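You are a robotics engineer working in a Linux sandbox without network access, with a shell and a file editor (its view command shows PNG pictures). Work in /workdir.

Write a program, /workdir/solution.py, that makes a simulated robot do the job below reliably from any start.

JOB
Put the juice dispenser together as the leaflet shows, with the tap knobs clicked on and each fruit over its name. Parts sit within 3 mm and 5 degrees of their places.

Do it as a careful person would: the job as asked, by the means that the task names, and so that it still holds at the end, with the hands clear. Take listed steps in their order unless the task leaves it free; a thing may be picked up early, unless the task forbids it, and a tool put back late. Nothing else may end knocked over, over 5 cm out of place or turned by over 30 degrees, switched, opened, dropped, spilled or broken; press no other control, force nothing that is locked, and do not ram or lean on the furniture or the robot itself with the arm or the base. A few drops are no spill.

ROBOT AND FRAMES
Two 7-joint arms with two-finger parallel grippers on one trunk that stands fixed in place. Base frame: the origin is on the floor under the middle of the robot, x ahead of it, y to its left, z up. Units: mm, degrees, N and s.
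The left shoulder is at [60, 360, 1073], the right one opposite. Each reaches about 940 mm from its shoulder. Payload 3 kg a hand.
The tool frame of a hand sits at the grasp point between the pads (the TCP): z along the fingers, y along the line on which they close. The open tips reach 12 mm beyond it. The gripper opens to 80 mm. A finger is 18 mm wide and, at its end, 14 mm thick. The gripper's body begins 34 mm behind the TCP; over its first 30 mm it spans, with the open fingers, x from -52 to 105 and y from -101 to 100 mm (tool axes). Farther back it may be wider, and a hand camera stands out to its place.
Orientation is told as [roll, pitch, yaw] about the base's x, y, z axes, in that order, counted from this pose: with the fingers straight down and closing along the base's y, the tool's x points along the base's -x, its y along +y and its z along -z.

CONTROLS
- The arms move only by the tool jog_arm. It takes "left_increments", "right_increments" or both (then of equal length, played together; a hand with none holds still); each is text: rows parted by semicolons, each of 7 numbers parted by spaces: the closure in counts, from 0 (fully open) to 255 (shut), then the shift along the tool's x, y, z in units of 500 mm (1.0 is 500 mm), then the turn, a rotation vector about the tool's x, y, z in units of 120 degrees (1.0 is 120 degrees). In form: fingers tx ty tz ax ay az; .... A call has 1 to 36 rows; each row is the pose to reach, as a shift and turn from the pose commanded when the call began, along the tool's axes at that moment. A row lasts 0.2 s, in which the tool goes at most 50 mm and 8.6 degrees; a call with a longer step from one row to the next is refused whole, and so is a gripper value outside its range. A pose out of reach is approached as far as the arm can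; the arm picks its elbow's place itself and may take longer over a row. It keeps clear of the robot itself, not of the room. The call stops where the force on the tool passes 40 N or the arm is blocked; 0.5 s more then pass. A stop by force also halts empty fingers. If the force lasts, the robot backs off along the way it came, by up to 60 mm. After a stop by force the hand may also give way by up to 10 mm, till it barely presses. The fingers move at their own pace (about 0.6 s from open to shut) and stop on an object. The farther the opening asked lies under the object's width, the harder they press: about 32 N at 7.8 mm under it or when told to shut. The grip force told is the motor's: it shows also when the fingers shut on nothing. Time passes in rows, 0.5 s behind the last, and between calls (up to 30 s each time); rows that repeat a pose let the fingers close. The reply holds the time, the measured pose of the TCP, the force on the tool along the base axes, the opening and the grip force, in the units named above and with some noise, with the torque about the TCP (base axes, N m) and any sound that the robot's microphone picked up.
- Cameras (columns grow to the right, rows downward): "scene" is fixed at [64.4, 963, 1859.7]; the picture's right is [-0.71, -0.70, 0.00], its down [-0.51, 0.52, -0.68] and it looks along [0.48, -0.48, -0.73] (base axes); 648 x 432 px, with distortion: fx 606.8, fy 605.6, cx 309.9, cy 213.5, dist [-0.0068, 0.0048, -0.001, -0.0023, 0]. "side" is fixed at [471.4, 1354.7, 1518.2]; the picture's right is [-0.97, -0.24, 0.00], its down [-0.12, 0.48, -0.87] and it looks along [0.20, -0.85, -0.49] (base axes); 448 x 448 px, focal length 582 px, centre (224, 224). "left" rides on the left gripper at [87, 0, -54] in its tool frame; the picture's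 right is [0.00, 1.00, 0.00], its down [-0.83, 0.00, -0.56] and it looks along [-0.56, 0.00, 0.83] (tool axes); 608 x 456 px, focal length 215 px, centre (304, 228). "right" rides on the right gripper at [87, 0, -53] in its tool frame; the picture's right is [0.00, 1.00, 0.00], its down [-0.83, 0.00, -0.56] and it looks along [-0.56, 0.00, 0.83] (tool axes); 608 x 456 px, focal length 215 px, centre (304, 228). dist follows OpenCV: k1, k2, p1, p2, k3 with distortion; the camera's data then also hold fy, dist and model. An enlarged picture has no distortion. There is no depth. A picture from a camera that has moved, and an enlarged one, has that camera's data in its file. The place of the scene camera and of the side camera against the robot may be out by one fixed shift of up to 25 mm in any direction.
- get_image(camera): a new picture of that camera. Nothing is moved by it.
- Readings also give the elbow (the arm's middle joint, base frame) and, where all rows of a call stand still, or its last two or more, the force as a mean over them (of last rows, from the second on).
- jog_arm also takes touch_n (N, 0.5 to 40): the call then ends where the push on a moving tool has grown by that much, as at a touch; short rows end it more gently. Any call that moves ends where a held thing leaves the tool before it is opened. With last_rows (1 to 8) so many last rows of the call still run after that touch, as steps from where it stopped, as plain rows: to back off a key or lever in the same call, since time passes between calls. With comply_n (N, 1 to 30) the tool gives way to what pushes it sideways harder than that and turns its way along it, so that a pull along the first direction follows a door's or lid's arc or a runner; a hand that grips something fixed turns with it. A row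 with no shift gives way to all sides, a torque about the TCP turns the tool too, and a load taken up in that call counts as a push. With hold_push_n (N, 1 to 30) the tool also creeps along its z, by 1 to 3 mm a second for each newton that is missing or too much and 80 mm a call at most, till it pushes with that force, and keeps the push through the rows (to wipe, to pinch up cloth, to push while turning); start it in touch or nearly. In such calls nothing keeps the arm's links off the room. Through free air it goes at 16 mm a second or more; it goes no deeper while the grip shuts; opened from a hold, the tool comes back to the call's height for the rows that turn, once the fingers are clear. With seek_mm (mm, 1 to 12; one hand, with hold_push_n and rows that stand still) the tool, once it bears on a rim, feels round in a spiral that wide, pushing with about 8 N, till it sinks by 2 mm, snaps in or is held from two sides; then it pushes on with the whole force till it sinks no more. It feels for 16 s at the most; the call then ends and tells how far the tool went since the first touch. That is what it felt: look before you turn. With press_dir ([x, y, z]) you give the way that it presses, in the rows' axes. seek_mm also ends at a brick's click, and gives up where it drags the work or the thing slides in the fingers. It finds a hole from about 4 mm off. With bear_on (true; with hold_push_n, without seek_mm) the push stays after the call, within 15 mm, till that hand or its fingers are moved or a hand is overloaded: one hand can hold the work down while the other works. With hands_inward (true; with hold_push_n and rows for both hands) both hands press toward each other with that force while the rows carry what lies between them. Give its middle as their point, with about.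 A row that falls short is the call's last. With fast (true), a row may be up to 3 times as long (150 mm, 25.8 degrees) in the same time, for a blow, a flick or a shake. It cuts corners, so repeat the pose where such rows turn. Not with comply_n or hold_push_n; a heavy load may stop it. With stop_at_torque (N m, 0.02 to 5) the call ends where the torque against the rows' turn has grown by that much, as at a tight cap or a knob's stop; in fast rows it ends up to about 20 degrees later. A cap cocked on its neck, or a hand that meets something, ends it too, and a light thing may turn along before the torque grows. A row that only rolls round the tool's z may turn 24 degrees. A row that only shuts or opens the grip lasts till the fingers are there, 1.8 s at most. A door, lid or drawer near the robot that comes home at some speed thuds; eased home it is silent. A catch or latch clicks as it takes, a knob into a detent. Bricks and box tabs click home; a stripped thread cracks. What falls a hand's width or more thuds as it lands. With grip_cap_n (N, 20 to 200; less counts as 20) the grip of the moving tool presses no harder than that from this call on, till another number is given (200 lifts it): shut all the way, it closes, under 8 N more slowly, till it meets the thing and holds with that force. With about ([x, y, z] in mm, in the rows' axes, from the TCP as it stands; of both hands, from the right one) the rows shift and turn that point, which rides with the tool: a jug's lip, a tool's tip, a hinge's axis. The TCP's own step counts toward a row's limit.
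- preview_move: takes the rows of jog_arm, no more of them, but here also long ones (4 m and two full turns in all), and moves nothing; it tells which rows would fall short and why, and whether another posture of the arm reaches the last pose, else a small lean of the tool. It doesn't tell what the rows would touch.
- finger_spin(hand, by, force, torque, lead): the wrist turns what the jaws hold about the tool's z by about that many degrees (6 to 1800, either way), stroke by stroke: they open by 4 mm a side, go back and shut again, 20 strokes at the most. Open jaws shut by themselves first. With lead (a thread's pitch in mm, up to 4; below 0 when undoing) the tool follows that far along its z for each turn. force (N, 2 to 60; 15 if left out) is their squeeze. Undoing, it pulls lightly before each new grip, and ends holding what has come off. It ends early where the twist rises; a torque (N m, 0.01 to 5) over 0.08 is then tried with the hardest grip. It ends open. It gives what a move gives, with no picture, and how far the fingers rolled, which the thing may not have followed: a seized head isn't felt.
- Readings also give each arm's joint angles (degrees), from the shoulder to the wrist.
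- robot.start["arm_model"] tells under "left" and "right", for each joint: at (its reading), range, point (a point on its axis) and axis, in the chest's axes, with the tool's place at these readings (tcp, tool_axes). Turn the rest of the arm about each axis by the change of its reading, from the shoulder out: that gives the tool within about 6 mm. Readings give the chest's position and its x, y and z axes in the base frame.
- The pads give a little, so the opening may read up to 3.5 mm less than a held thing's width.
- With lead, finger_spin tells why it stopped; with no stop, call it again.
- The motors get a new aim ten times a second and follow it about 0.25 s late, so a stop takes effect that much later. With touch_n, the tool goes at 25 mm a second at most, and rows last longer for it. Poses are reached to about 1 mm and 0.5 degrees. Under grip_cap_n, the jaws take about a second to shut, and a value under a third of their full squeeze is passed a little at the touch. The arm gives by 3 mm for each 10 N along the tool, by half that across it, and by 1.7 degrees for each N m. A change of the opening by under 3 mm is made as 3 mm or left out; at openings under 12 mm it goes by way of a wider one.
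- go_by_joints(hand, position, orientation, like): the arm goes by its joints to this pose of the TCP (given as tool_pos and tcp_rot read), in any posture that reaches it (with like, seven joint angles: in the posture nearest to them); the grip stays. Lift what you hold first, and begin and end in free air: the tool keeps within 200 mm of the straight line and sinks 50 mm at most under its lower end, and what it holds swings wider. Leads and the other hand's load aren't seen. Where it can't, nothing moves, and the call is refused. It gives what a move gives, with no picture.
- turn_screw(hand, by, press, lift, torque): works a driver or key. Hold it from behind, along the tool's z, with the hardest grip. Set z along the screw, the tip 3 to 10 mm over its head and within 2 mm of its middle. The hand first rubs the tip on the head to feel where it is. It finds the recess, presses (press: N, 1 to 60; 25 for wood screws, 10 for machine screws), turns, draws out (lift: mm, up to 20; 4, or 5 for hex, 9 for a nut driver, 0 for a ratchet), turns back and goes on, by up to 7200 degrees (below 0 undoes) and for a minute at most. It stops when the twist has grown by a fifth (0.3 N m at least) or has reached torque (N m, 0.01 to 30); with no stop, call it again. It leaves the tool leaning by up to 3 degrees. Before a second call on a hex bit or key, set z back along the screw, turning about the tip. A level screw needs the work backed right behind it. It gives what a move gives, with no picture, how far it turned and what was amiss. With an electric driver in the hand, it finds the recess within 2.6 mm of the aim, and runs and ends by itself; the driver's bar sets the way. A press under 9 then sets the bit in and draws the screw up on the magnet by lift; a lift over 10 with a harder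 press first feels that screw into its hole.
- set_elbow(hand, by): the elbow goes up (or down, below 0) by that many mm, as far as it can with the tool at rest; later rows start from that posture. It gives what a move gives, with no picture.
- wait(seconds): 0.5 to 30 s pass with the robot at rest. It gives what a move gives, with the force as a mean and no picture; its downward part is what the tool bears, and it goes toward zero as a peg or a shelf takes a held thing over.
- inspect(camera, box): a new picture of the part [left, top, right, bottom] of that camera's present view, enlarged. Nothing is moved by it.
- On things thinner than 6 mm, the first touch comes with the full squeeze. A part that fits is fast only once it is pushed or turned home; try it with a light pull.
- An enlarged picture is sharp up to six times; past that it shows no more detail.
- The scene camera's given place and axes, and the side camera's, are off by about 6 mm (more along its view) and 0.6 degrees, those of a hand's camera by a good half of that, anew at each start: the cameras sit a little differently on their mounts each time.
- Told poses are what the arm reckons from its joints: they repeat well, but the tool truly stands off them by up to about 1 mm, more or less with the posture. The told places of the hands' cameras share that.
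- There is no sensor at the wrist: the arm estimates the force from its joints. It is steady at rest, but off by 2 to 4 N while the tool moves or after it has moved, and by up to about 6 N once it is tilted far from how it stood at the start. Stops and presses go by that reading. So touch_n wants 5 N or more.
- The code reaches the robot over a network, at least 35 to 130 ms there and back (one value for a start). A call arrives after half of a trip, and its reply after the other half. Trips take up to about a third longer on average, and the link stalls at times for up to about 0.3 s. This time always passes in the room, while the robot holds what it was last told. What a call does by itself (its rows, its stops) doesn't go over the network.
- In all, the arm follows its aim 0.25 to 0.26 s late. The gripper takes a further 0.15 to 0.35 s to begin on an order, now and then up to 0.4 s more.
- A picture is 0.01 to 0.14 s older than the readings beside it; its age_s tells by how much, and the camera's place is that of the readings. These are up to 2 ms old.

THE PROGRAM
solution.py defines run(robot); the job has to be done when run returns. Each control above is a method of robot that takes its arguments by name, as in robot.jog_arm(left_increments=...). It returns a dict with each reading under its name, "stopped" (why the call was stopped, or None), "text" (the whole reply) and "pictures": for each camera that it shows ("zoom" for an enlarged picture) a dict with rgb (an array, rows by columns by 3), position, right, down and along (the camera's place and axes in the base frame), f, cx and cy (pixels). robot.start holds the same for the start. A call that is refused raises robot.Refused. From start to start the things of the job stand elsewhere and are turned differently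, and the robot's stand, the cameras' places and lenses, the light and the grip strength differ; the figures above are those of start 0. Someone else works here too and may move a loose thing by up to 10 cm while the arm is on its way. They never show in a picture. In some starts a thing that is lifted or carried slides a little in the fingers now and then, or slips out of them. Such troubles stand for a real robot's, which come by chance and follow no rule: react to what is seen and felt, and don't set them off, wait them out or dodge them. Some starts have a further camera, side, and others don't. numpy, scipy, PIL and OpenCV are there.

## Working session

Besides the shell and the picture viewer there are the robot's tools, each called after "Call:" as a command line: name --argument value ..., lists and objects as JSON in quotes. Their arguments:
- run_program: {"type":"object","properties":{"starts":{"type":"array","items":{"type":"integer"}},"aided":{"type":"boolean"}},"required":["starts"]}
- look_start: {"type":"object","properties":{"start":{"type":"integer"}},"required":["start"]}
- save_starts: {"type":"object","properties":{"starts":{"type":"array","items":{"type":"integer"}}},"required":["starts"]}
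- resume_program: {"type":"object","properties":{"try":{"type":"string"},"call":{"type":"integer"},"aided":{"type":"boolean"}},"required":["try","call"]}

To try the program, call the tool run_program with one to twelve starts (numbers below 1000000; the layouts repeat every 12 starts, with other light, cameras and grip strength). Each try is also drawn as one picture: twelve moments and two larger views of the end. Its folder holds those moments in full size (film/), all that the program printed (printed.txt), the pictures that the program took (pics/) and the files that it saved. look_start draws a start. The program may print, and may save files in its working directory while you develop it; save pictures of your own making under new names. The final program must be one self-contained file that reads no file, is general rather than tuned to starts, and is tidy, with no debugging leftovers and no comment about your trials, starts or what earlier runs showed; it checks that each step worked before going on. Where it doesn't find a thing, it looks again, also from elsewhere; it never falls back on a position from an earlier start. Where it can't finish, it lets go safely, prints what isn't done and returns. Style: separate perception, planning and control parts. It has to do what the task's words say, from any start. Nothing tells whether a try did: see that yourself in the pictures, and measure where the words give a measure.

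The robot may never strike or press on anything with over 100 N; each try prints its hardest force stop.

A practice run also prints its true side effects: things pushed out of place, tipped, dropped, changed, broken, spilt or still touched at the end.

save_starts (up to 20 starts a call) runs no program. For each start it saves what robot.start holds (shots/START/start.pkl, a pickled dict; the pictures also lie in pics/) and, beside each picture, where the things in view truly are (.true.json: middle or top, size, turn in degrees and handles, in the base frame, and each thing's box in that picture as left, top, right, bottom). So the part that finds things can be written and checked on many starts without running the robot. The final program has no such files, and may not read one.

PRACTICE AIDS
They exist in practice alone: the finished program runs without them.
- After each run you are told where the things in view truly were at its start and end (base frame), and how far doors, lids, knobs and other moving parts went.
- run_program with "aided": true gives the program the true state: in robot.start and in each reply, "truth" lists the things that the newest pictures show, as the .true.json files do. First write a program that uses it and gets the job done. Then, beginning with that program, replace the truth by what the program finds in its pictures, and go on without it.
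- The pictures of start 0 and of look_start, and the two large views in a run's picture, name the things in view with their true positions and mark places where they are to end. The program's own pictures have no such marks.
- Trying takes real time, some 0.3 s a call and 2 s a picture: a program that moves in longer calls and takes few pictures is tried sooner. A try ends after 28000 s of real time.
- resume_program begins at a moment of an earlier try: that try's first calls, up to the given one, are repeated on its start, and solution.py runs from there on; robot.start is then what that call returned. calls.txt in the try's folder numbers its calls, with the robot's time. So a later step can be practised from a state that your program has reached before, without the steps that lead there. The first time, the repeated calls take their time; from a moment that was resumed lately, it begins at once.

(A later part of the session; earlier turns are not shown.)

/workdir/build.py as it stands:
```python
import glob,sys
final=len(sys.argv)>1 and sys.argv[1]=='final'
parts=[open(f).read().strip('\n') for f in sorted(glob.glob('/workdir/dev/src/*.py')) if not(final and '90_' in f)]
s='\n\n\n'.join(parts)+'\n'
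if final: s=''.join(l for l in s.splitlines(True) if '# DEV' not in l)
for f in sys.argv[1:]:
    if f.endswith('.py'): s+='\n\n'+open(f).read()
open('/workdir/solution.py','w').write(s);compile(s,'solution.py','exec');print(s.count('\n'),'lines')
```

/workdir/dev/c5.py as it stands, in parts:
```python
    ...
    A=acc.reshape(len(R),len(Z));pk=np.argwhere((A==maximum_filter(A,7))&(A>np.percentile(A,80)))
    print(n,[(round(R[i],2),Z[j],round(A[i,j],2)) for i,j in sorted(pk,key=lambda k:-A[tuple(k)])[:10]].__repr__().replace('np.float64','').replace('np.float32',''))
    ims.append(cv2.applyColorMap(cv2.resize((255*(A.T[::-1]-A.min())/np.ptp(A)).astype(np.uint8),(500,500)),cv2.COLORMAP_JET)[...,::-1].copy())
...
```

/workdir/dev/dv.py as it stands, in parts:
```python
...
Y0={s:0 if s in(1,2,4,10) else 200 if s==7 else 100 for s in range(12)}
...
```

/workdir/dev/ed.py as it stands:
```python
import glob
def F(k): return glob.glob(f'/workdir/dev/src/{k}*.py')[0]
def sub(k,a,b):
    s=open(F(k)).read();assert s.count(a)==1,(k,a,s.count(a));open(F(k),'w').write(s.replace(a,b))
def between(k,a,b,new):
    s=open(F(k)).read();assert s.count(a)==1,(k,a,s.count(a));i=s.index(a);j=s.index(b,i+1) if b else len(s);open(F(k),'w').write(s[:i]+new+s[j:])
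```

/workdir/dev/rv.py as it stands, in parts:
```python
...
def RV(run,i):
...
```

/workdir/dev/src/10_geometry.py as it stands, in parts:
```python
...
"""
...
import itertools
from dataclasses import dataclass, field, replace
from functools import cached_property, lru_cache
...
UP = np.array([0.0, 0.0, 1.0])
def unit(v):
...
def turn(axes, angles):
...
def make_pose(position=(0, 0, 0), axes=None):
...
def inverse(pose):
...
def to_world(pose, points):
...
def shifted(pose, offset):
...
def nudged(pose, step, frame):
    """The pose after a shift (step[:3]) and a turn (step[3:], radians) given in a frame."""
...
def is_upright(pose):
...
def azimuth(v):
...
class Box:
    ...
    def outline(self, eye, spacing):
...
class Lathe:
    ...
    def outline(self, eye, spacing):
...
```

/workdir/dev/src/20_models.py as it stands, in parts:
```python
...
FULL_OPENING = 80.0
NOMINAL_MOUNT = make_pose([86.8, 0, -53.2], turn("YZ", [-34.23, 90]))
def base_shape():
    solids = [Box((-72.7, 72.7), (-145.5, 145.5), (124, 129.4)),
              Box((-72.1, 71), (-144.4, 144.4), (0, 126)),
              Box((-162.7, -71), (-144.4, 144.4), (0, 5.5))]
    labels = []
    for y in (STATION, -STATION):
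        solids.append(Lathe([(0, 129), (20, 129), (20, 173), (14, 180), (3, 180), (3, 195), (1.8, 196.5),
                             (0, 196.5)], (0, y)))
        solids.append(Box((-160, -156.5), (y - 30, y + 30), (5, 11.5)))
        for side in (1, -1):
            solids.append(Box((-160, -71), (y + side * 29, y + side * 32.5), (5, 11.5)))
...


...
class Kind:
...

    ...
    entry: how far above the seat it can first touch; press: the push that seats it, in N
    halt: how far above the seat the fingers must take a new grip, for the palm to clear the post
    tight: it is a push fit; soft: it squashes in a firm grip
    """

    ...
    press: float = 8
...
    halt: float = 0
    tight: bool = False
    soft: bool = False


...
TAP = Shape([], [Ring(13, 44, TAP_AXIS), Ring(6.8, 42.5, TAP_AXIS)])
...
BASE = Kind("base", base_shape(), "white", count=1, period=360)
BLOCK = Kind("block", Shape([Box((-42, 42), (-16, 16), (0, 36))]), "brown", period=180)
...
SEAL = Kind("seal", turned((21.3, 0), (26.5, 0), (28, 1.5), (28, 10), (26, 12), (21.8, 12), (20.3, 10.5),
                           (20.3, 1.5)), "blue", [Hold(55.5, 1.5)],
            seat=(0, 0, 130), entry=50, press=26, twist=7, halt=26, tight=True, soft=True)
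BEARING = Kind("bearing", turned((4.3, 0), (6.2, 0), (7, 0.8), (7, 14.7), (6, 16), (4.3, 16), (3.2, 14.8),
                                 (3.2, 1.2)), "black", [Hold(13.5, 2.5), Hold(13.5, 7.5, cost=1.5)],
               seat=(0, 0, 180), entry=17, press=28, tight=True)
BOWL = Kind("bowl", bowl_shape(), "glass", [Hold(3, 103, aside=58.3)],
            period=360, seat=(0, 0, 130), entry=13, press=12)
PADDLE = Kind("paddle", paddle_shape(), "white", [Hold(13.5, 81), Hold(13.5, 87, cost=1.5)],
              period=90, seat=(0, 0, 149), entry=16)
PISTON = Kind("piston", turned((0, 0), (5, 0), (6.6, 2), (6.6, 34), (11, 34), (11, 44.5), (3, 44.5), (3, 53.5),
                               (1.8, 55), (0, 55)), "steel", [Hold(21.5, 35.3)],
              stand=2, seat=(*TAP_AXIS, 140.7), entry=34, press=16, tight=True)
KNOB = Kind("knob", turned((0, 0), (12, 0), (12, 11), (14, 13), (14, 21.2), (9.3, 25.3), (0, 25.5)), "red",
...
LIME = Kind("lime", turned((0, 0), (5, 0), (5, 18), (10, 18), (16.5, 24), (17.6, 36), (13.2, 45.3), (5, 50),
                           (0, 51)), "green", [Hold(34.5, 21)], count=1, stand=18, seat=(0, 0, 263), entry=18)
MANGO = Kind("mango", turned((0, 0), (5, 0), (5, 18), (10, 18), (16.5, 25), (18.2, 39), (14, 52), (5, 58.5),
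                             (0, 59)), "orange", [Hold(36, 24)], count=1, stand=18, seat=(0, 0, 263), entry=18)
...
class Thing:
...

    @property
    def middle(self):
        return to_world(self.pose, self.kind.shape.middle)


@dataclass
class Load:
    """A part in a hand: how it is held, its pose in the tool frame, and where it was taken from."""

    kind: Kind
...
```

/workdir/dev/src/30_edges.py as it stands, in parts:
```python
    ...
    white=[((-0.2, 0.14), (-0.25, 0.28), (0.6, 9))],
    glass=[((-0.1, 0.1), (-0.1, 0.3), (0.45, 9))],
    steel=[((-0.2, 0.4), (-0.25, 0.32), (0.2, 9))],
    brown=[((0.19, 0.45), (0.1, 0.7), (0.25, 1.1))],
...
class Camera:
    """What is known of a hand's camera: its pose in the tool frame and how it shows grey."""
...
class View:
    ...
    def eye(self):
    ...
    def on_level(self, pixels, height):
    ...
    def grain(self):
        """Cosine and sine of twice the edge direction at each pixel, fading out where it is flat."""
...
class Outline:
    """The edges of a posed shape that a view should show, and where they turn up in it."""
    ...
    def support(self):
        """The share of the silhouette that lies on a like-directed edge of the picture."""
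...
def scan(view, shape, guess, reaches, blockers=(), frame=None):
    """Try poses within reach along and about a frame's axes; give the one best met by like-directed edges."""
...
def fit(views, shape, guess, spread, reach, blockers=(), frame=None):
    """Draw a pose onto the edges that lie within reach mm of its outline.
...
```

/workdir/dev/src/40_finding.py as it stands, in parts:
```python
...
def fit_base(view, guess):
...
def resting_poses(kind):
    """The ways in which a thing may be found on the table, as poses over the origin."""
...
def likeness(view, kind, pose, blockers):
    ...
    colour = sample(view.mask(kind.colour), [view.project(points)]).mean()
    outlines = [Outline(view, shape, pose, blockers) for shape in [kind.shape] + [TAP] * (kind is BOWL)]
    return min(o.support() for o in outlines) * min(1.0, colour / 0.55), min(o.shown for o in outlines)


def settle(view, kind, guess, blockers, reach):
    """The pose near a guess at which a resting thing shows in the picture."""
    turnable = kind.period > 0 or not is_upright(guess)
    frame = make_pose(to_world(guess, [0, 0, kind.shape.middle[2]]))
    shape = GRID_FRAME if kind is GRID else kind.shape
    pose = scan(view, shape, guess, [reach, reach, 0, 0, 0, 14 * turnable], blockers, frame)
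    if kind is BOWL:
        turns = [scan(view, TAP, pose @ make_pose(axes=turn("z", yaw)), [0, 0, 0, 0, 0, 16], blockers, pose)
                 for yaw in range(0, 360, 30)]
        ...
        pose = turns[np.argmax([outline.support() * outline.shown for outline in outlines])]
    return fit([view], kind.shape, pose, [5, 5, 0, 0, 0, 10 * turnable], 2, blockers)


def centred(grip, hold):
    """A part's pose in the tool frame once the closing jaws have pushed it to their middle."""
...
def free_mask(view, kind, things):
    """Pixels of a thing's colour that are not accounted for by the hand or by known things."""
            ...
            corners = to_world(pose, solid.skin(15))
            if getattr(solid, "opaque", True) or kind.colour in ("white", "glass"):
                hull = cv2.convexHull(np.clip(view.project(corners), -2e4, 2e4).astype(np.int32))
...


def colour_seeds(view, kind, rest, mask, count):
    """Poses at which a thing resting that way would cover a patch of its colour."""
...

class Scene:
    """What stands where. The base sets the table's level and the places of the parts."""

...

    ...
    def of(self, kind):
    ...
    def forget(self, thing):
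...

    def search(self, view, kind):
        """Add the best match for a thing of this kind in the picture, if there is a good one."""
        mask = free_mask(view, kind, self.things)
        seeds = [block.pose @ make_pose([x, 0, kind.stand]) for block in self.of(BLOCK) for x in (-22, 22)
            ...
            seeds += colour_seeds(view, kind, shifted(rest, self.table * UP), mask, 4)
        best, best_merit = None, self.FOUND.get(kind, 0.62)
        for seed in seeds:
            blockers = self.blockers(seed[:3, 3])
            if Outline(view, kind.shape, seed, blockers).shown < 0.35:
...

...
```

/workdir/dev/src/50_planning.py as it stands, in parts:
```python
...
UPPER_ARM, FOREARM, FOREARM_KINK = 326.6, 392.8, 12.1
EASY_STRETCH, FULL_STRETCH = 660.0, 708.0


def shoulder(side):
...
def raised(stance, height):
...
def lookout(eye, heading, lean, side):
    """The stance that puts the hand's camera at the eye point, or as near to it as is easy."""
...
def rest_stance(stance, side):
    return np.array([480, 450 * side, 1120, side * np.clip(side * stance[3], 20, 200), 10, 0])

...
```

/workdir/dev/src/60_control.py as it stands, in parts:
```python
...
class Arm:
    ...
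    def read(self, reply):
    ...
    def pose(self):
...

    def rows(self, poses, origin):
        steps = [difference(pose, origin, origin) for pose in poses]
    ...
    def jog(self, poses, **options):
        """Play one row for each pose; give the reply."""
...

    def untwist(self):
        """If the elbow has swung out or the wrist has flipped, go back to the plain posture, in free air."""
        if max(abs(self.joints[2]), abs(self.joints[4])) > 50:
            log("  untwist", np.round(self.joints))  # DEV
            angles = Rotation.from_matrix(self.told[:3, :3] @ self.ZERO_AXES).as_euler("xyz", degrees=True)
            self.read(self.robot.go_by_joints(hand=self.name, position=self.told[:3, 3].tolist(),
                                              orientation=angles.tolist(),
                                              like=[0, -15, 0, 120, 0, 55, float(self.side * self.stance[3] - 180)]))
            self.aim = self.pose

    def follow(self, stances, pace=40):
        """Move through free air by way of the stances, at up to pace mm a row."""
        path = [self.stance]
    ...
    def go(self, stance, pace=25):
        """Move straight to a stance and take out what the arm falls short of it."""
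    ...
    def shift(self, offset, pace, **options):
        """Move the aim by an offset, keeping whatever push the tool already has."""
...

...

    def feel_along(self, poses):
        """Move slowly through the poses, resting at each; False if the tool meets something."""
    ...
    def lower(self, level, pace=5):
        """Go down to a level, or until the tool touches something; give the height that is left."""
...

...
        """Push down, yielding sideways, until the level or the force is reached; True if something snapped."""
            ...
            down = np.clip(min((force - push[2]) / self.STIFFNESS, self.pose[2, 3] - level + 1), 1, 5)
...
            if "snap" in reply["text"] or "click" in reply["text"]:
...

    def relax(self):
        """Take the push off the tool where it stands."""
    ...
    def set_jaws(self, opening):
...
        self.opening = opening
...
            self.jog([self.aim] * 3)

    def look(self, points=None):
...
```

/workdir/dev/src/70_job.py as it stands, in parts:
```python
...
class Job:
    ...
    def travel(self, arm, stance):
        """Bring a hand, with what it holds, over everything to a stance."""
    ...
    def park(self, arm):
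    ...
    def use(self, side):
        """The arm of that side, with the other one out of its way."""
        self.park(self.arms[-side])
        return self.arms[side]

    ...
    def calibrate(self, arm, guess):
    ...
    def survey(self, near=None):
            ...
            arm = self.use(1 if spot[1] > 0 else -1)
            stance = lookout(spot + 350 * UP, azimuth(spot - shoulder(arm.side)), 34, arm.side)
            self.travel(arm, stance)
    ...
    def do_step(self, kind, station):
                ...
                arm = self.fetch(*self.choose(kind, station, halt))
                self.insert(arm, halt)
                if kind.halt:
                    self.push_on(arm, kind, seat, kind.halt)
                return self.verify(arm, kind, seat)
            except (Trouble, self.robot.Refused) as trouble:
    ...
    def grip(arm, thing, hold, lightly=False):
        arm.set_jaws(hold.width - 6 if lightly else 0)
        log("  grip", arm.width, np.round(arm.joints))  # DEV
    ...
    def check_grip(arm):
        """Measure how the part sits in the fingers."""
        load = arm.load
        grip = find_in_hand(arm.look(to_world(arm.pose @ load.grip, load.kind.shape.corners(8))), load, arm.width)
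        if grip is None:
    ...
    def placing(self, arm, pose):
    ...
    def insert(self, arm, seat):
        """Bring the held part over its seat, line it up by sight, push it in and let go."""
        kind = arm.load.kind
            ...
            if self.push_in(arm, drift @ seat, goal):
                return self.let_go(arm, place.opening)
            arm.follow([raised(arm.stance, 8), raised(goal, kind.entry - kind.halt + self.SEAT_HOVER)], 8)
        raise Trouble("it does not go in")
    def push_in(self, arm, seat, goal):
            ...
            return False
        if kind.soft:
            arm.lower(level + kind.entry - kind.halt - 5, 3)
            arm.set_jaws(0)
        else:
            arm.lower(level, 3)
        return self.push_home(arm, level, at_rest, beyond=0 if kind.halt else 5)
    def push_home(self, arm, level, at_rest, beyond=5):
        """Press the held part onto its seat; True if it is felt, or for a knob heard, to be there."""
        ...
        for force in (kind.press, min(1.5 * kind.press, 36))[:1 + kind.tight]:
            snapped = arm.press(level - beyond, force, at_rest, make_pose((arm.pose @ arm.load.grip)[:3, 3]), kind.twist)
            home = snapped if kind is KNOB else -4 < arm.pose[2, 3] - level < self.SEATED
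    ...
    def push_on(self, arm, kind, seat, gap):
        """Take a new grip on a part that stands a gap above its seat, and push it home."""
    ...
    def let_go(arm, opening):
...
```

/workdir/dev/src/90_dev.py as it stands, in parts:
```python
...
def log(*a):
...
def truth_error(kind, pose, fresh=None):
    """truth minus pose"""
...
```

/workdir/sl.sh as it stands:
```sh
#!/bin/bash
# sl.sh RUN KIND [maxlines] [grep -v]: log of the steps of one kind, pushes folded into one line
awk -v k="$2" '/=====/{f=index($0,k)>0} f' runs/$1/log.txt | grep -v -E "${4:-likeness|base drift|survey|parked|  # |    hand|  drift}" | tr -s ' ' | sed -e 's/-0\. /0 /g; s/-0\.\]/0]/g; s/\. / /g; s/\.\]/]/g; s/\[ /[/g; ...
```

```bash
cd /workdir && cat > /tmp/e.py <<'EOF'
exec(open('/workdir/dev/ed.py').read())
sub('60','''    def feel_along(self''','''    def wriggle(self, offset, axis, angle):
        """Move the aim by an offset while twisting to and fro about the z axis of a pose."""
        steps = [(0.3, 1), (0.6, 0), (0.9, -1), (1, 0), (1, 0)]
        return self.jog([shifted(nudged(self.aim, np.r_[0, 0, 0, np.radians(way * angle) * UP], axis), share * offset)
                         for share, way in steps])

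    def feel_along(self''')
sub('60','def press(self, level, force, at_rest):','def press(self, level, force, at_rest, axis, twist):')
sub('60','reply = self.shift([*aside, -down], 2.6)','reply = self.wriggle(np.r_[aside, -down], axis, twist)')
sub('60','''        self.opening = opening
        self.jog([self.aim] * 3)
''','''        """Open or close the jaws; a soft part that gives way is wrongly told to have left them."""
        self.opening = opening
        with contextlib.suppress(Dropped):
            self.jog([self.aim] * 3)
''')
sub('10','import itertools\n','import contextlib\nimport itertools\n')
sub('70','arm.press(level - beyond, force, at_rest)','arm.press(level - beyond, force, at_rest, make_pose((arm.pose @ arm.load.grip)[:3, 3]), kind.twist)')
sub('20','    halt: float = 0\n','    twist: float = 0\n    halt: float = 0\n')
sub('20','entry=50, press=26, halt=26','entry=50, press=26, twist=7, halt=26')
EOF
python3 /tmp/e.py; cat > /tmp/b.py <<'EOF'
def trial(job):
    arm=job.arms[1];th=max(job.scene.of(SEAL),key=lambda t:t.pose[1,3]);job.scene.forget(th);hold=SEAL.holds[0]
    log("===== seal")
    arm.set_jaws(0);log("grip",arm.width)
    arm.load=Load(SEAL,hold,centred(inverse(arm.pose)@th.pose,hold),th.pose)
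    arm.follow([raised(arm.stance,20)],11)
    seat=shifted(job.scene.seat(SEAL,1),26*UP)
    job.travel(arm,raised(job.placing(arm,seat).stance,46))
    job.check_grip(arm)
    for nudge in ((0,0),(1,0),(-1,0),(0,1),(1.5,-1),(-1.5,1)):
        log("TRY",nudge)
        arm.set_jaws(41);job.check_grip(arm)
        goal=job.placing(arm,shifted(seat,[*nudge,0])).stance
        arm.go(raised(goal,28),12);rest=arm.force;log("w",arm.width,truth_error(SEAL,shifted(seat,28*UP)))
        arm.lower(goal[2]+19,3);log("w",arm.width,truth_error(SEAL,shifted(seat,19*UP)))
        arm.set_jaws(0);log("w",arm.width,truth_error(SEAL,shifted(seat,19*UP)))
        job.push_home(arm,goal[2],rest,0);log("end",truth_error(SEAL,seat))
        for k in range(6): arm.wriggle(4.5*UP,seat,7)
        arm.set_jaws(41)
        arm.follow([raised(goal,46)],8);log("w",arm.width)
EOF
python3 dev/res.py 014_start7 39 /tmp/b.py
```

```text
1729 lines
view 39 is call 145
```

Call:
resume_program --try "014_start7" --call 149 --aided true

```text
start 7: the program crashed; ended at 288 s after 30 calls; force stops 1, the hardest at 40 N; side effects: none; picture: runs/017_start7/film.png
truly, at the start (base frame, mm): drip pan middle [619.0, 396.0, 751.0], turned -88.0 degrees; drip grid middle [633.0, 470.0, 754.0], turned -89.0 degrees; bowl seal middle [616.0, 547.0, 746.0], turned -107.0 degrees; paddle bearing middle [741.0, 707.0, 748.0], turned -122.0 degrees; dispenser bowl middle [826.0, 440.0, 802.0], turned -90.0 degrees; stirring paddle middle [712.0, 614.0, 790.0], turned -104.0 degrees; bowl lid middle [901.0, 613.0, 756.0], turned -94.0 degrees; tap piston middle [713.0, 505.0, 769.0], turned -90.0 degrees; mango topper middle [757.0, -105.0, 787.0], turned -90.0 degrees; drip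 pan middle [633.0, -9.0, 751.0], turned -90.0 degrees; drip grid middle [625.0, -81.0, 754.0], turned -88.0 degrees; bowl seal middle [611.0, -183.0, 746.0], turned -88.0 degrees; paddle bearing middle [598.0, -253.0, 748.0], turned -58.0 degrees; dispenser bowl middle [826.0, -40.0, 802.0], turned -90.0 degrees; stirring paddle middle [709.0, -203.0, 790.0], turned -72.0 degrees; bowl lid middle [877.0, -210.0, 756.0], turned -58.0 degrees
truly, at the end (base frame, mm): drip pan middle [661.0, 271.0, 757.0], turned -90.0 degrees; drip grid middle [662.0, 271.0, 764.0], turned -90.0 degrees; bowl seal middle [773.0, 270.0, 916.0], turned -141.0 degrees; paddle bearing middle [741.0, 707.0, 748.0], turned -122.0 degrees; dispenser bowl middle [826.0, 440.0, 802.0], turned -90.0 degrees; stirring paddle middle [712.0, 614.0, 790.0], turned -104.0 degrees; bowl lid middle [901.0, 613.0, 756.0], turned -94.0 degrees; tap piston middle [713.0, 505.0, 769.0], turned -90.0 degrees; mango topper middle [757.0, -105.0, 787.0], turned -90.0 degrees; drip pan middle [660.0, 127.0, 757.0], turned -90.0 degrees; drip grid middle [660.0, 126.0, 764.0], turned -90.0 degrees; bowl seal middle [611.0, -183.0, 746.0], turned -88.0 degrees; paddle bearing middle [598.0, -253.0, 748.0], turned -58.0 degrees; dispenser bowl middle [826.0, -40.0, 802.0], turned -90.0 degrees; stirring paddle middle [709.0, -203.0, 790.0], turned -72.0 degrees; bowl lid middle [877.0, -210.0, 756.0], turned -58.0 degrees
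Traceback (most recent call last):
  File "solution.py", line 1709, in run
    trial(job)
    ~~~~~^^^^^
  File "solution.py", line 1721, in trial
    arm.set_jaws(41);job.check_grip(arm)
                     ~~~~~~~~~~~~~~^^^^^
  File "solution.py", line 1516, in check_grip
    raise Dropped("it does not show between the fingers")
<run_path>.Dropped: it does not show between the fingers
```

```bash
cd /workdir && ./sl.sh 017_start7 seal 70 "likeness|  # "
```

```text
 0 ===== seal
 240 grip 28.2
 248 hand 0.94 d[0.1 0 -1.3] r[0 -0.1 -0.1]
 248 hand 0.94 d[0 0 -1.3] r[0 -0.1 -0.1]
 248 hand 0.82 d[1.6 0.1 -2.1] r[0 1.1 -0.1]
 248 in hand d[0.1 0 -1.3] r[0 -0.1 -0.1] | truth [0.4 0.7 0.5] tilt 0 yaw -120.0
 248 TRY (0, 0)
 249 hand 0.13 d[0 0 -0.3] r[0 0.1 0]
 249 hand 0.29 d[2.6 -0.2 10.1] r[0.2 13.2 -0.1]
 249 hand 0.25 d[10 0.2 6.1] r[-0.1 9.2 0.1]
 249 in hand d[2.6 -0.2 10.1] r[0.2 13.2 -0.1] | truth [-7.7 -3.5 -29.2] tilt 23 yaw -133.0
 253 w 41.1 | truth [-4.5 -2.9 -27.2] tilt 23 yaw -133.0
 255 w 41.1 | truth [-4.5 -2.9 -18.2] tilt 23 yaw -133.0
 261 w 5.6 | truth [-3.5 -3.9 -17.2] tilt 24 yaw -138.0
   push 942.7:6,3,6 942.6:-2,3,14 942.2:-2,5,20 941.8:-2,4,24 941.1:-3,4,26 w5.8
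 267 gap 21.8 False
   push 941.1:-3,4,26 940.3:-3,2,33 939.9:-3,3,33 938.9:-3,2,36 w5.8
 272 gap 19.6 False
 274 end | truth [-1.5 -1.9 8.8] tilt 11 yaw -141.0
 281 ! stopped in row 5 (left hand): the force on the tool passed its limit at 40 N (the readings are from ['stopped in row 5 (left hand): the force o
 286 w 40.6
 286 TRY (1, 0)
 288 hand 0.08 d[0 0 -0.5] r[0 0 0]
 288 hand 0.09 d[-7.1 0 -10.9] r[0 -19.5 0]
 288 hand 0.07 d[-11.6 0 -11.6] r[0 -17.6 0]
```

```bash
cd /workdir && cat > /tmp/b.py <<'EOF'
def trial(job):
    arm=job.arms[1];th=max(job.scene.of(SEAL),key=lambda t:t.pose[1,3]);job.scene.forget(th);hold=SEAL.holds[0]
    log("===== seal")
    arm.set_jaws(40);log("grip",arm.width)
    arm.load=Load(SEAL,hold,centred(inverse(arm.pose)@th.pose,hold),th.pose)
    arm.follow([raised(arm.stance,20)],11)
    seat=shifted(job.scene.seat(SEAL,1),26*UP)
    job.travel(arm,raised(job.placing(arm,seat).stance,46))
    try:
      for nudge,w in (((0,0),40),((1,0),40),((-1,0),40),((0,1),40),((1.5,-1),40),((-1.5,1),0),((0,0),0),((1,0),0)):
        log("TRY",nudge,arm.width)
        job.check_grip(arm)
        goal=job.placing(arm,shifted(seat,[*nudge,0])).stance
        arm.go(raised(goal,38),12);rest=arm.force;o=[]
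        for h in (32,28,24,19):
            arm.lower(goal[2]+h,3);o.append(arm.width)
        log("w",o,truth_error(SEAL,shifted(seat,19*UP)))
        arm.set_jaws(0);log("w",arm.width,truth_error(SEAL,shifted(seat,19*UP)))
        job.push_home(arm,goal[2],rest,0);log("end",truth_error(SEAL,seat))
        for k in range(4): arm.wriggle(4.5*UP,seat,7)
        arm.set_jaws(w)
        with contextlib.suppress(Dropped): arm.follow([raised(goal,46)],8)
        with contextlib.suppress(Dropped): arm.follow([raised(goal,46)]*3,8)
    except Trouble as e: log(e)
EOF
python3 dev/res.py 014_start7 39 /tmp/b.py
```

```text
1733 lines
view 39 is call 145
```

Call:
resume_program --try "014_start7" --call 149 --aided true

```text
start 7: the program ran to its end; ended at 336 s after 70 calls; force stops 0; side effects: none; picture: runs/018_start7/film.png
truly, at the start (base frame, mm): drip pan middle [619.0, 396.0, 751.0], turned -88.0 degrees; drip grid middle [633.0, 470.0, 754.0], turned -89.0 degrees; bowl seal middle [616.0, 547.0, 746.0], turned -107.0 degrees; paddle bearing middle [741.0, 707.0, 748.0], turned -122.0 degrees; dispenser bowl middle [826.0, 440.0, 802.0], turned -90.0 degrees; stirring paddle middle [712.0, 614.0, 790.0], turned -104.0 degrees; bowl lid middle [901.0, 613.0, 756.0], turned -94.0 degrees; tap piston middle [713.0, 505.0, 769.0], turned -90.0 degrees; mango topper middle [757.0, -105.0, 787.0], turned -90.0 degrees; drip pan middle [633.0, -9.0, 751.0], turned -90.0 degrees; drip grid middle [625.0, -81.0, 754.0], turned -88.0 degrees; bowl seal middle [611.0, -183.0, 746.0], turned -88.0 degrees; paddle bearing middle [598.0, -253.0, 748.0], turned -58.0 degrees; dispenser bowl middle [826.0, -40.0, 802.0], turned -90.0 degrees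; stirring paddle middle [709.0, -203.0, 790.0], turned -72.0 degrees; bowl lid middle [877.0, -210.0, 756.0], turned -58.0 degrees
truly, at the end (base frame, mm): drip pan middle [661.0, 271.0, 757.0], turned -90.0 degrees; drip grid middle [662.0, 271.0, 764.0], turned -90.0 degrees; bowl seal middle [766.0, 271.0, 912.0], turned -114.0 degrees; paddle bearing middle [741.0, 707.0, 748.0], turned -122.0 degrees; dispenser bowl middle [826.0, 440.0, 802.0], turned -90.0 degrees; stirring paddle middle [712.0, 614.0, 790.0], turned -104.0 degrees; bowl lid middle [901.0, 613.0, 756.0], turned -94.0 degrees; tap piston middle [713.0, 505.0, 769.0], turned -90.0 degrees; mango topper middle [757.0, -105.0, 787.0], turned -90.0 degrees; drip pan middle [660.0, 127.0, 757.0], turned -90.0 degrees; drip grid middle [660.0, 126.0, 764.0], turned -90.0 degrees; bowl seal middle [611.0, -183.0, 746.0], turned -88.0 degrees; paddle bearing middle [598.0, -253.0, 748.0], turned -58.0 degrees; dispenser bowl middle [826.0, -40.0, 802.0], turned -90.0 degrees; stirring paddle middle [709.0, -203.0, 790.0], turned -72.0 degrees; bowl lid middle [877.0, -210.0, 756.0], turned -58.0 degrees
```

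```bash
cd /workdir && ./sl.sh 018_start7 seal 70 "likeness|  # |    hand"
```

```text
 0 ===== seal
 240 grip 41.3
 247 TRY (0, 0) 41.1
 247 in hand d[0.1 0 -0.8] r[0 0.2 0] | truth [0.2 0.4 0.2] tilt 0 yaw -121.0
 256 w [53.0, 54.2, 54.2, 54.2] | truth [0.5 0.1 -1.2] tilt 2 yaw -120.0
 258 w 54.2 | truth [0.5 0.1 -1.2] tilt 2 yaw -120.0
   push 929.9:1,1,1 925.4:1,0,4 920.8:2,1,4 916.2:-1,2,3 911.3:-1,3,4 908.2:0,3,2 w54.2
 265 gap -1.9 False
 266 end | truth [0.5 0.1 -3.2] tilt 2 yaw -120.0
 277 TRY (1, 0) 41.1
 277 in hand d[-0.2 0 3] r[0.1 -1.3 0] | truth [-0.3 0.6 -1.7] tilt 2 yaw -120.0
 287 w [54.1, 54.1, 54.1, 54.1] | truth [0.5 0.1 -0.2] tilt 1 yaw -135.0
 288 w 54.1 | truth [0.5 0.1 -0.2] tilt 1 yaw -135.0
   push 932.5:2,-1,0 927.9:2,-2,0 924.1:0,-1,1 919.1:0,0,3 913.8:-1,-1,2 911.2:1,2,0 w54.1
 296 gap -1.9 False
 297 end | truth [0.5 0.1 -3.2] tilt 1 yaw -135.0
 306 ! LEFT TOOL
 307 TRY (-1, 0) 40.5
 307 in hand d[-0.1 0 2.2] r[0 0 0] | truth [-0.8 0.2 -1.6] tilt 1 yaw -135.0
 315 w [53.4, 53.9, 53.9, 53.9] | truth [-1.5 0.1 -1.2] tilt 3 yaw -135.0
 316 w 53.9 | truth [-1.5 0.1 -1.2] tilt 3 yaw -135.0
   push 935.8:2,0,2 932.3:5,1,4 926.7:2,0,4 922.2:4,-2,6 917.3:4,0,4 913.4:5,-1,5 w53.9
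 324 gap -1.9 False
 326 end | truth [0.5 0.1 -3.2] tilt 0 yaw -135.0
 334 ! LEFT TOOL
 335 TRY (0, 1) 38.9
 335 it does not show between the fingers
```

```bash
cd /workdir && cat > /tmp/e.py <<'EOF'
exec(open('/workdir/dev/ed.py').read())
between('60','    def press(self','    def relax(','''    def press(self, level, beyond, force, at_rest):
        """Push the load down to a level and a little beyond, up to a force; True if something snapped.

        The tool yields sideways, and twists the load while it is short of the level, so that it does not wedge.
        """
        for _ in range(30):
            push, gap = self.force - at_rest, self.pose[2, 3] - level
            log("    push", np.round(self.pose[:3, 3], 1), np.round(push), self.width)  # DEV
            if push[2] >= force - 1 or gap < -beyond:
                break
            aside = 0.15 * (push[:2] - np.clip(push[:2], -3, 3))
            down = np.clip(min((force - push[2]) / self.STIFFNESS, gap + beyond + 1), 1, 5)
            reply = self.wriggle(np.r_[aside, -down], self.load.kind.twist if gap > 2.5 else 0)
            if "snap" in reply["text"] or "click" in reply["text"]:
                return True
            if reply["stopped"]:
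                break
        return False

''')
between('60','    def wriggle(self','    def feel_along(','''    def wriggle(self, offset, angle):
        """Move the aim by an offset while twisting the load to and fro about the vertical."""
        axis = make_pose(self.load_pose[:3, 3])
        steps = [(0.3, 1), (0.6, 0), (0.9, -1), (1, 0), (1, 0)]
        return self.jog([shifted(nudged(self.aim, np.r_[0, 0, 0, np.radians(way * angle) * UP], axis), share * offset)
                         for share, way in steps])

''')
sub('60','''    def rows(self''','''    @property
    def load_pose(self):
        return self.pose @ self.load.grip

    @property
    def contorted(self):
        return abs(self.joints[2]) > 60 or abs(self.joints[4]) > 110

    def rows(self''')
between('60','    def untwist(self','    def follow(','''    def untwist(self):
        """At the resting place, undo a swing of the elbow or a flip of the wrist."""
        if max(abs(self.joints[2]), abs(self.joints[4])) > 35:
            log("  untwist", np.round(self.joints))  # DEV
            angles = Rotation.from_matrix(self.told[:3, :3] @ self.ZERO_AXES).as_euler("xyz", degrees=True)
            plain = [*REST_JOINTS, float(self.side * self.stance[3] + REST_JOINTS[0] - 180)]
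            self.read(self.robot.go_by_joints(hand=self.name, position=self.told[:3, 3].tolist(),
                                              orientation=angles.tolist(), like=plain))
            self.aim = self.pose
            log("  ->", np.round(self.joints))  # DEV

''')
sub('50','return np.array([480, 450 * side, 1120, side * np.clip(side * stance[3], 20, 200), 10, 0])','return np.array([650, 635 * side, 1080, side * np.clip(side * stance[3], 45, 200), 0, 0])')
sub('50','EASY_STRETCH, FULL_STRETCH = 660.0, 708.0\n','EASY_STRETCH, FULL_STRETCH = 660.0, 708.0\nREST_JOINTS = [-25, 15, 0, 98, 0, 66]\n')
sub('70','''        """The arm of that side, with the other one out of its way."""
        self.park(self.arms[-side])
''','''        """The arm of that side in a plain posture, with the other one out of its way."""
        self.park(self.arms[-side])
        if self.arms[side].contorted:
            self.park(self.arms[side])
''')
sub('70','''            stance = lookout(spot + 350''','''            arm.opening = FULL_OPENING
            stance = lookout(spot + 350''')
sub('70','''                self.insert(arm, halt)
                if kind.halt:
                    self.push_on(arm, kind, seat, kind.halt)
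''','''                left_at = self.insert(arm, halt)
                if kind.halt:
                    self.push_on(arm, kind, seat, left_at[2, 3] - seat[2, 3])
''')
sub('70','hold.width - 6 if lightly','hold.width - 16 if lightly')
sub('70','''                return self.let_go(arm, place.opening)
''','''                left_at = arm.load_pose
                self.let_go(arm, place.opening)
                return left_at
''')
sub('70','line it up by sight, push it in and let go."""','line it up by sight, push it in and let go; give its pose."""')
sub('70','''        if kind.soft:
            arm.lower(level + kind.entry - kind.halt - 5, 3)
            arm.set_jaws(0)
        else:
''','''        if not kind.soft:
''')
sub('70','arm.press(level - beyond, force, at_rest, make_pose((arm.pose @ arm.load.grip)[:3, 3]), kind.twist)','arm.press(level, beyond, force, at_rest)')
s=open(F('70')).read().replace('arm.pose @ arm.load.grip','arm.load_pose').replace('arm.pose @ load.grip','arm.load_pose');open(F('70'),'w').write(s)
sub('20','entry=17, press=28,','entry=17, press=28, twist=7,')
sub('20','entry=34, press=16,','entry=34, press=16, twist=4,')
sub('20','seat=(0, 0, 149), entry=16)','seat=(0, 0, 149), entry=16, twist=5)')
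s=open(F('20')).read().replace('count=1, stand=18, seat=(0, 0, 263), entry=18)','count=1, stand=18,\n            seat=(0, 0, 263), entry=18, twist=5)');open(F('20'),'w').write(s)
sub('20','''    halt: how far above''','''    twist: how far it is turned to and fro while it is pushed in
    halt: how far above''')
# bowl
sub('30',"    glass=[((-0.1, 0.1), (-0.1, 0.3), (0.45, 9))],\n","    clear=[((-9, 9), (-9, 9), (0, 9))],\n")
sub('20','"glass", [Hold','"clear", [Hold')
sub('40','kind.colour in ("white", "glass")','kind.colour == "white"')
sub('40','''    outlines = [Outline(view, shape, pose, blockers) for shape in [kind.shape] + [TAP] * (kind is BOWL)]
    return min(o.support() for o in outlines) * min(1.0, colour / 0.55), min(o.shown for o in outlines)
''','''    outline = Outline(view, kind.shape, pose, blockers)
    return outline.support() * min(1.0, colour / 0.55), outline.shown
''')
between('40','    if kind is BOWL:\n        turns','    return fit([view], kind.shape, pose, [5, 5','')
sub('40','''    turnable = kind.period > 0 or not is_upright(guess)
''','''    turnable = kind.period > 0 or not is_upright(guess)
    if kind is BOWL:
        turnable = Outline(view, TAP, guess, blockers).shown > 0.6
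''')
sub('40','''class Scene:''','''def circle_centres(view, radius, level, count):
    """The likeliest centres of level circles of this radius and height, by the votes of all edges."""
    pixels = np.argwhere(np.linalg.norm(view.grain, axis=2) > 0.3)[:, ::-1]
    angles = np.radians(azimuth(view.grain[pixels[:, 1], pixels[:, 0]].T)) / 2
    points = view.on_level(pixels, level)
    along = unit(view.on_level(pixels + np.c_[-np.sin(angles), np.cos(angles)], level) - points)
    spokes, bins = radius * np.cross(along, UP), np.arange(-450, 451, 3)
    votes = np.histogram2d(*(np.vstack([points + spokes, points - spokes]) - view.eye).T[:2], bins)[0]
    votes = cv2.GaussianBlur(votes, (0, 0), 1.5) - cv2.GaussianBlur(votes, (0, 0), 5)
    peaks = sorted(np.argwhere(votes == cv2.dilate(votes, np.ones((9, 9)))), key=lambda peak: -votes[tuple(peak)])
    return [view.eye[:2] + bins[peak] + 1.5 for peak in peaks[:count]]


def bowl_seeds(view, table):
    """Poses at which a rim shows, each turned to where a tap shows beside it."""
    seeds = []
    for centre in circle_centres(view, 59.3, table + 123.3, 4):
        turns = [make_pose([*centre, table], turn("z", yaw)) for yaw in range(0, 360, 30)]
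        turns = [scan(view, TAP, pose, [4, 0, 0, 0, 0, 16], frame=pose) for pose in turns]
        outlines = [Outline(view, TAP, fit([view], TAP, pose, [2, 2, 0, 0, 0, 0], 2)) for pose in turns]
        seeds += [pose for pose, outline in zip(turns, outlines) if outline.support() * outline.shown > 0.6]
    return seeds


class Scene:''')
between('40','''        mask = free_mask(view, kind, self.things)''','''        best, best_merit = None''','')
sub('40','''        for seed in seeds:
            blockers''','''        for seed in self.seeds(view, kind):
            blockers''')
sub('40','''    def search(self''','''    def seeds(self, view, kind):
        """Rough poses at which a thing of this kind may be."""
        if kind is BOWL:
            return bowl_seeds(view, self.table)
        mask = free_mask(view, kind, self.things)
        seeds = [block.pose @ make_pose([x, 0, kind.stand]) for block in self.of(BLOCK) for x in (-22, 22)
                 if kind.stand]
        for rest in resting_poses(kind):
            seeds += colour_seeds(view, kind, shifted(rest, self.table * UP), mask, 4)
        return seeds

    def search(self''')
EOF
python3 /tmp/e.py; cat > dev/t3.py <<'EOF'
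exec(open('/workdir/dev/rv.py').read())
for a in sys.argv[1:]:
    if '_' in a: run=a;continue
    v=RV(run,int(a));sc=v.scene;sc.things=[t for t in sc.things if t.kind is not BOWL];t0=time.time()
    n=len(sc.seeds(v,BOWL));t=sc.search(v,BOWL)
    print(run,a,n,t and (t.pose[:3,3],round(azimuth(t.pose[:3,0]),1),round(t.merit,2)),round((time.time()-t0)/2,1))
EOF
python3 dev/t3.py 014_start11 11 12 13 14 58 59 60 61 014_start0 11 13 014_start2 11 13 014_start7 11 13 014_start9 11 13 013_start4 11 13| sed 's/np.float64//g'; python3 build.py
```

```text
014_start11 11 1 (array([ 849.36, -140.47,  738.96]), (0.0), (0.83)) 0.5
014_start11 12 0 None 0.4
014_start11 13 1 (array([850.28, 340.36, 738.96]), (0.2), (0.91)) 0.5
014_start11 14 1 None 0.4
014_start11 58 0 None 0.4
014_start11 59 0 None 0.5
014_start11 60 1 (array([849.88, 340.15, 738.96]), (0.0), (0.82)) 0.5
014_start11 61 1 (array([849.77, 339.56, 738.96]), (0.1), (0.66)) 0.4
014_start0 11 3 (array([ 849.46, -141.57,  739.  ]), (-0.3), (0.87)) 0.5
014_start0 13 1 (array([849.59, 339.99, 739.  ]), (0.1), (0.86)) 0.5
014_start2 11 1 (array([ 849.78, -240.6 ,  739.25]), (-0.1), (0.8)) 0.5
014_start2 13 1 (array([849.86, 240.04, 739.25]), (0.3), (0.85)) 0.5
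014_start7 11 1 (array([849.58, -40.73, 739.24]), (0.1), (0.88)) 0.5
014_start7 13 1 (array([849.95, 439.8 , 739.24]), (0.2), (0.88)) 0.5
014_start9 11 1 (array([ 850.82, -139.98,  739.57]), (-0.1), (0.84)) 0.5
014_start9 13 1 (array([851.03, 340.66, 739.57]), (0.2), (0.89)) 0.5
013_start4 11 1 (array([ 849.36, -241.04,  740.04]), (-0.1), (0.87)) 0.5
013_start4 13 1 (array([849.92, 239.77, 740.04]), (0.2), (0.86)) 0.5
1741 lines
```

```bash
cd /workdir && cat > dev/t6.py <<'EOF'
# per-edge mean residual (mm, outward +) of the base model at its true pose height, far (calibration) vs near views
exec(open('/workdir/dev/rv.py').read())
out=[]
for run in sys.argv[1:]:
    s=int(run.split('start')[1])%12;true=make_pose([775,Y0[s],740])
    for side,(bi,pi) in {1:([1,4,5],[2,3]),-1:([6,9,10],[7,8])}.items():
        cam=Camera();B=[RV(run,i) for i in bi];P=[RV(run,i) for i in pi]
        for v in B+P: v.camera=cam
        b=calibrate(cam,B,P,true)
        per=[]
        for v in B:
            p,_=fit_base(v,b);m=to_world(p,BASE.shape.middle);m0=to_world(true,BASE.shape.middle);per.append((m-m0)@unit(m0-v.eye))
        out.append(np.r_[b[:3,3]-true[:3,3],per,cam.mount[:3,3]-NOMINAL_MOUNT[:3,3]])
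out=np.array(out);print(out[::2].mean(0),out[1::2].mean(0),out.std(0),sep='\n')
EOF
time python3 dev/t6.py 013_start{0,2,4,7,9,11}
```

```text
[ 0.   -0.29 -0.67  0.    0.49  0.86 -0.71  0.38  0.81]
[-0.05  0.1  -0.84  0.16  0.44  0.97  0.25  0.72 -1.33]
[0.48 0.45 0.42 0.23 0.27 0.35 2.69 1.63 3.3 ]
real	0m16.845s
user	0m16.571s
sys	0m0.296s
```

```bash
cd /workdir && sed -i 's/Box((-72.7, 72.7), (-145.5, 145.5), (124, 129.4))/Box((-72.4, 72.4), (-145, 145), (124, 129.3))/' dev/src/20_models.py && python3 dev/t6.py 013_start{0,2,4,7,9,11} && python3 build.py
```

```text
[-0.17 -0.14 -0.33 -0.32  0.02  0.36 -0.71  0.41  0.81]
[-0.2  -0.14 -0.44 -0.23 -0.03  0.37  0.26  0.75 -1.31]
[0.47 0.43 0.42 0.21 0.3  0.34 2.69 1.63 3.29]
1741 lines
```

Call:
run_program --starts '[0,2,7,11]' --aided true

```text
start 0: the program ran to its end; ended at 884 s after 547 calls; force stops 0; side effects: none; picture: runs/019_start0/film.png
truly, at the start (base frame, mm): drip pan middle [611.0, 303.0, 751.0], turned -87.0 degrees; drip grid middle [597.0, 377.0, 754.0], turned -91.0 degrees; bowl seal middle [592.0, 452.0, 746.0], turned -98.0 degrees; paddle bearing middle [697.0, 594.0, 748.0], turned -63.0 degrees; dispenser bowl middle [826.0, 340.0, 802.0], turned -90.0 degrees; stirring paddle middle [705.0, 503.0, 790.0], turned -95.0 degrees; bowl lid middle [843.0, 516.0, 756.0], turned -74.0 degrees; tap piston middle [713.0, 405.0, 769.0], turned -90.0 degrees; mango topper middle [757.0, -205.0, 787.0], turned -90.0 degrees; drip pan middle [625.0, -101.0, 751.0], turned -108.0 degrees; drip grid middle [635.0, -201.0, 754.0], turned -76.0 degrees; bowl seal middle [645.0, -277.0, 746.0], turned -91.0 degrees; paddle bearing middle [640.0, -384.0, 748.0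], turned -67.0 degrees; dispenser bowl middle [826.0, -140.0, 802.0], turned -90.0 degrees; stirring paddle middle [727.0, -309.0, 790.0], turned -94.0 degrees; bowl lid middle [852.0, -312.0, 756.0], turned -90.0 degrees
truly, at the end (base frame, mm): drip pan middle [660.0, 171.0, 757.0], turned -90.0 degrees; drip grid middle [660.0, 172.0, 764.0], turned -90.0 degrees; bowl seal middle [775.0, 171.0, 876.0], turned -98.0 degrees; paddle bearing middle [776.0, 172.0, 928.0], turned -50.0 degrees; dispenser bowl middle [751.0, 172.0, 932.0], turned -90.0 degrees; stirring paddle middle [776.0, 172.0, 939.0], turned -95.0 degrees; bowl lid middle [843.0, 516.0, 756.0], turned -74.0 degrees; tap piston middle [681.0, 172.0, 921.0], turned -107.0 degrees; mango topper middle [757.0, -205.0, 787.0], turned -90.0 degrees; drip pan middle [661.0, 28.0, 757.0], turned -90.0 degrees; drip grid middle [661.0, 29.0, 764.0], turned -90.0 degrees; bowl seal middle [775.0, 27.0, 876.0], turned -77.0 degrees; dispenser bowl middle [745.0, 20.0, 937.0], turned -93.0 degrees; stirring paddle middle [757.0, 11.0, 940.0], turned -102.0 degrees; bowl lid middle [852.0, -312.0, 756.0], turned -90.0 degrees; tap piston middle [676.0, 26.0, 916.0], turned -80.0 degrees
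piston: it does not show in its place
Stopped: DEV: missing.
Not done: piston, knob, knob, lid, lid, mango, lime

start 2: the program ran to its end; ended at 1016 s after 650 calls; force stops 1, the hardest at 40 N; side effects: none; picture: runs/019_start2/film.png
truly, at the start (base frame, mm): drip pan middle [626.0, 209.0, 751.0], turned -59.0 degrees; drip grid middle [606.0, 297.0, 754.0], turned -89.0 degrees; bowl seal middle [592.0, 389.0, 746.0], turned -78.0 degrees; paddle bearing middle [658.0, 463.0, 748.0], turned -78.0 degrees; dispenser bowl middle [826.0, 240.0, 802.0], turned -90.0 degrees; stirring paddle middle [702.0, 396.0, 790.0], turned -93.0 degrees; bowl lid middle [848.0, 424.0, 756.0], turned -101.0 degrees; tap piston middle [713.0, 305.0, 769.0], turned -90.0 degrees; mango topper middle [757.0, -305.0, 787.0], turned -90.0 degrees; drip pan middle [630.0, -202.0, 751.0], turned -92.0 degrees; drip grid middle [629.0, -284.0, 754.0], turned -74.0 degrees; bowl seal middle [638.0, -380.0, 746.0], turned -99.0 degrees; paddle bearing middle [571.0, -360.0, 748.0], turned -121.0 degrees; dispenser bowl middle [826.0, -240.0, 802.0], turned -90.0 degrees; stirring paddle middle [733.0, -419.0, 790.0], turned -99.0 degrees; bowl lid middle [891.0, -397.0, 756.0], turned -103.0 degrees
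truly, at the end (base frame, mm): drip pan middle [661.0, 71.0, 757.0], turned -90.0 degrees; drip grid middle [660.0, 71.0, 764.0], turned -90.0 degrees; bowl seal middle [775.0, 72.0, 876.0], turned -110.0 degrees; paddle bearing middle [775.0, 72.0, 928.0], turned -76.0 degrees; dispenser bowl middle [751.0, 72.0, 932.0], turned -89.0 degrees; stirring paddle middle [776.0, 71.0, 939.0], turned -90.0 degrees; bowl lid middle [776.0, 72.0, 1004.0], turned -107.0 degrees; tap piston middle [680.0, 71.0, 909.0], turned -104.0 degrees; mango topper middle [777.0, 72.0, 1032.0], turned -60.0 degrees; drip pan middle [660.0, -72.0, 757.0], turned -90.0 degrees; drip grid middle [660.0, -71.0, 764.0], turned -90.0 degrees; bowl seal middle [775.0, -73.0, 877.0], turned -100.0 degrees; dispenser bowl middle [751.0, -72.0, 932.0], turned -90.0 degrees; stirring paddle middle [776.0, -73.0, 939.0], turned -90.0 degrees; bowl lid middle [777.0, -72.0, 1004.0], turned -88.0 degrees; tap piston middle [680.0, -71.0, 908.0], turned -75.0 degrees
lid: it is no longer where it was

start 7: the program ran to its end; ended at 930 s after 613 calls; force stops 0; side effects: none; picture: runs/019_start7/film.png
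truly, at the start (base frame, mm): drip pan middle [619.0, 396.0, 751.0], turned -88.0 degrees; drip grid middle [633.0, 470.0, 754.0], turned -89.0 degrees; bowl seal middle [616.0, 547.0, 746.0], turned -107.0 degrees; paddle bearing middle [741.0, 707.0, 748.0], turned -122.0 degrees; dispenser bowl middle [826.0, 440.0, 802.0], turned -90.0 degrees; stirring paddle middle [712.0, 614.0, 790.0], turned -104.0 degrees; bowl lid middle [901.0, 613.0, 756.0], turned -94.0 degrees; tap piston middle [713.0, 505.0, 769.0], turned -90.0 degrees; mango topper middle [757.0, -105.0, 787.0], turned -90.0 degrees; drip pan middle [633.0, -9.0, 751.0], turned -90.0 degrees; drip grid middle [625.0, -81.0, 754.0], turned -88.0 degrees; bowl seal middle [611.0, -183.0, 746.0], turned -88.0 degrees; paddle bearing middle [598.0, -253.0, 748.0], turned -58.0 degrees; dispenser bowl middle [826.0, -40.0, 802.0], turned -90.0 degrees; stirring paddle middle [709.0, -203.0, 790.0], turned -72.0 degrees; bowl lid middle [877.0, -210.0, 756.0], turned -58.0 degrees
truly, at the end (base frame, mm): drip pan middle [661.0, 271.0, 757.0], turned -90.0 degrees; drip grid middle [661.0, 272.0, 764.0], turned -91.0 degrees; bowl seal middle [775.0, 272.0, 876.0], turned -106.0 degrees; paddle bearing middle [775.0, 272.0, 928.0], turned -133.0 degrees; dispenser bowl middle [751.0, 272.0, 932.0], turned -89.0 degrees; stirring paddle middle [775.0, 272.0, 939.0], turned -90.0 degrees; bowl lid middle [774.0, 272.0, 1004.0], turned -110.0 degrees; tap piston middle [680.0, 271.0, 908.0], turned -103.0 degrees; mango topper middle [774.0, 272.0, 1032.0], turned -60.0 degrees; drip pan middle [663.0, 127.0, 757.0], turned -90.0 degrees; drip grid middle [662.0, 127.0, 764.0], turned -90.0 degrees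; bowl seal middle [775.0, 128.0, 876.0], turned -59.0 degrees; paddle bearing middle [775.0, 128.0, 928.0], turned -19.0 degrees; dispenser bowl middle [750.0, 128.0, 932.0], turned -89.0 degrees; stirring paddle middle [775.0, 128.0, 939.0], turned 0.0 degrees; bowl lid middle [775.0, 127.0, 1004.0], turned -43.0 degrees

start 11: the program ran to its end; ended at 605 s after 394 calls; force stops 0; side effects: none; picture: runs/019_start11/film.png
truly, at the start (base frame, mm): drip pan middle [599.0, 293.0, 751.0], turned -86.0 degrees; drip grid middle [599.0, 405.0, 754.0], turned -99.0 degrees; bowl seal middle [622.0, 486.0, 746.0], turned -72.0 degrees; paddle bearing middle [613.0, 544.0, 748.0], turned -99.0 degrees; dispenser bowl middle [826.0, 340.0, 802.0], turned -90.0 degrees; stirring paddle middle [721.0, 531.0, 790.0], turned -64.0 degrees; bowl lid middle [851.0, 531.0, 756.0], turned -92.0 degrees; tap piston middle [713.0, 405.0, 769.0], turned -90.0 degrees; mango topper middle [757.0, -205.0, 787.0], turned -90.0 degrees; drip pan middle [638.0, -90.0, 751.0], turned -91.0 degrees; drip grid middle [632.0, -187.0, 754.0], turned -105.0 degrees; bowl seal middle [593.0, -280.0, 746.0], turned -86.0 degrees; paddle bearing middle [688.0, -246.0, 748.0], turned -101.0 degrees; dispenser bowl middle [826.0, -140.0, 802.0], turned -90.0 degrees; stirring paddle middle [722.0, -325.0, 790.0], turned -106.0 degrees; bowl lid middle [855.0, -322.0, 756.0], turned -90.0 degrees
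truly, at the end (base frame, mm): drip pan middle [660.0, 171.0, 757.0], turned -90.0 degrees; drip grid middle [660.0, 170.0, 764.0], turned -90.0 degrees; bowl seal middle [775.0, 171.0, 876.0], turned -72.0 degrees; paddle bearing middle [776.0, 172.0, 928.0], turned -133.0 degrees; dispenser bowl middle [752.0, 172.0, 932.0], turned -90.0 degrees; stirring paddle middle [721.0, 531.0, 790.0], turned -64.0 degrees; bowl lid middle [851.0, 531.0, 756.0], turned -92.0 degrees; tap piston middle [713.0, 405.0, 769.0], turned -90.0 degrees; mango topper middle [757.0, -205.0, 787.0], turned -90.0 degrees; drip pan middle [660.0, 28.0, 757.0], turned -90.0 degrees; drip grid middle [660.0, 28.0, 764.0], turned -90.0 degrees; bowl seal middle [775.0, 28.0, 877.0], turned 20.0 degrees; paddle bearing middle [775.0, 28.0, 928.0], turned -152.0 degrees; dispenser bowl middle [826.0, -140.0, 802.0], turned -90.0 degrees; stirring paddle middle [722.0, -325.0, 790.0], turned -106.0 degrees; bowl lid middle [855.0, -322.0, 756.0], turned -90.0 degrees
bowl: things have been moved
bowl: things have been moved
bowl: things have been moved
bowl: things have been moved
bowl: things have been moved
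bowl: things have been moved
Stopped: the bowl would not go into its place.
Not done: bowl, paddle, paddle, piston, piston, knob, knob, lid, lid, mango, lime
```

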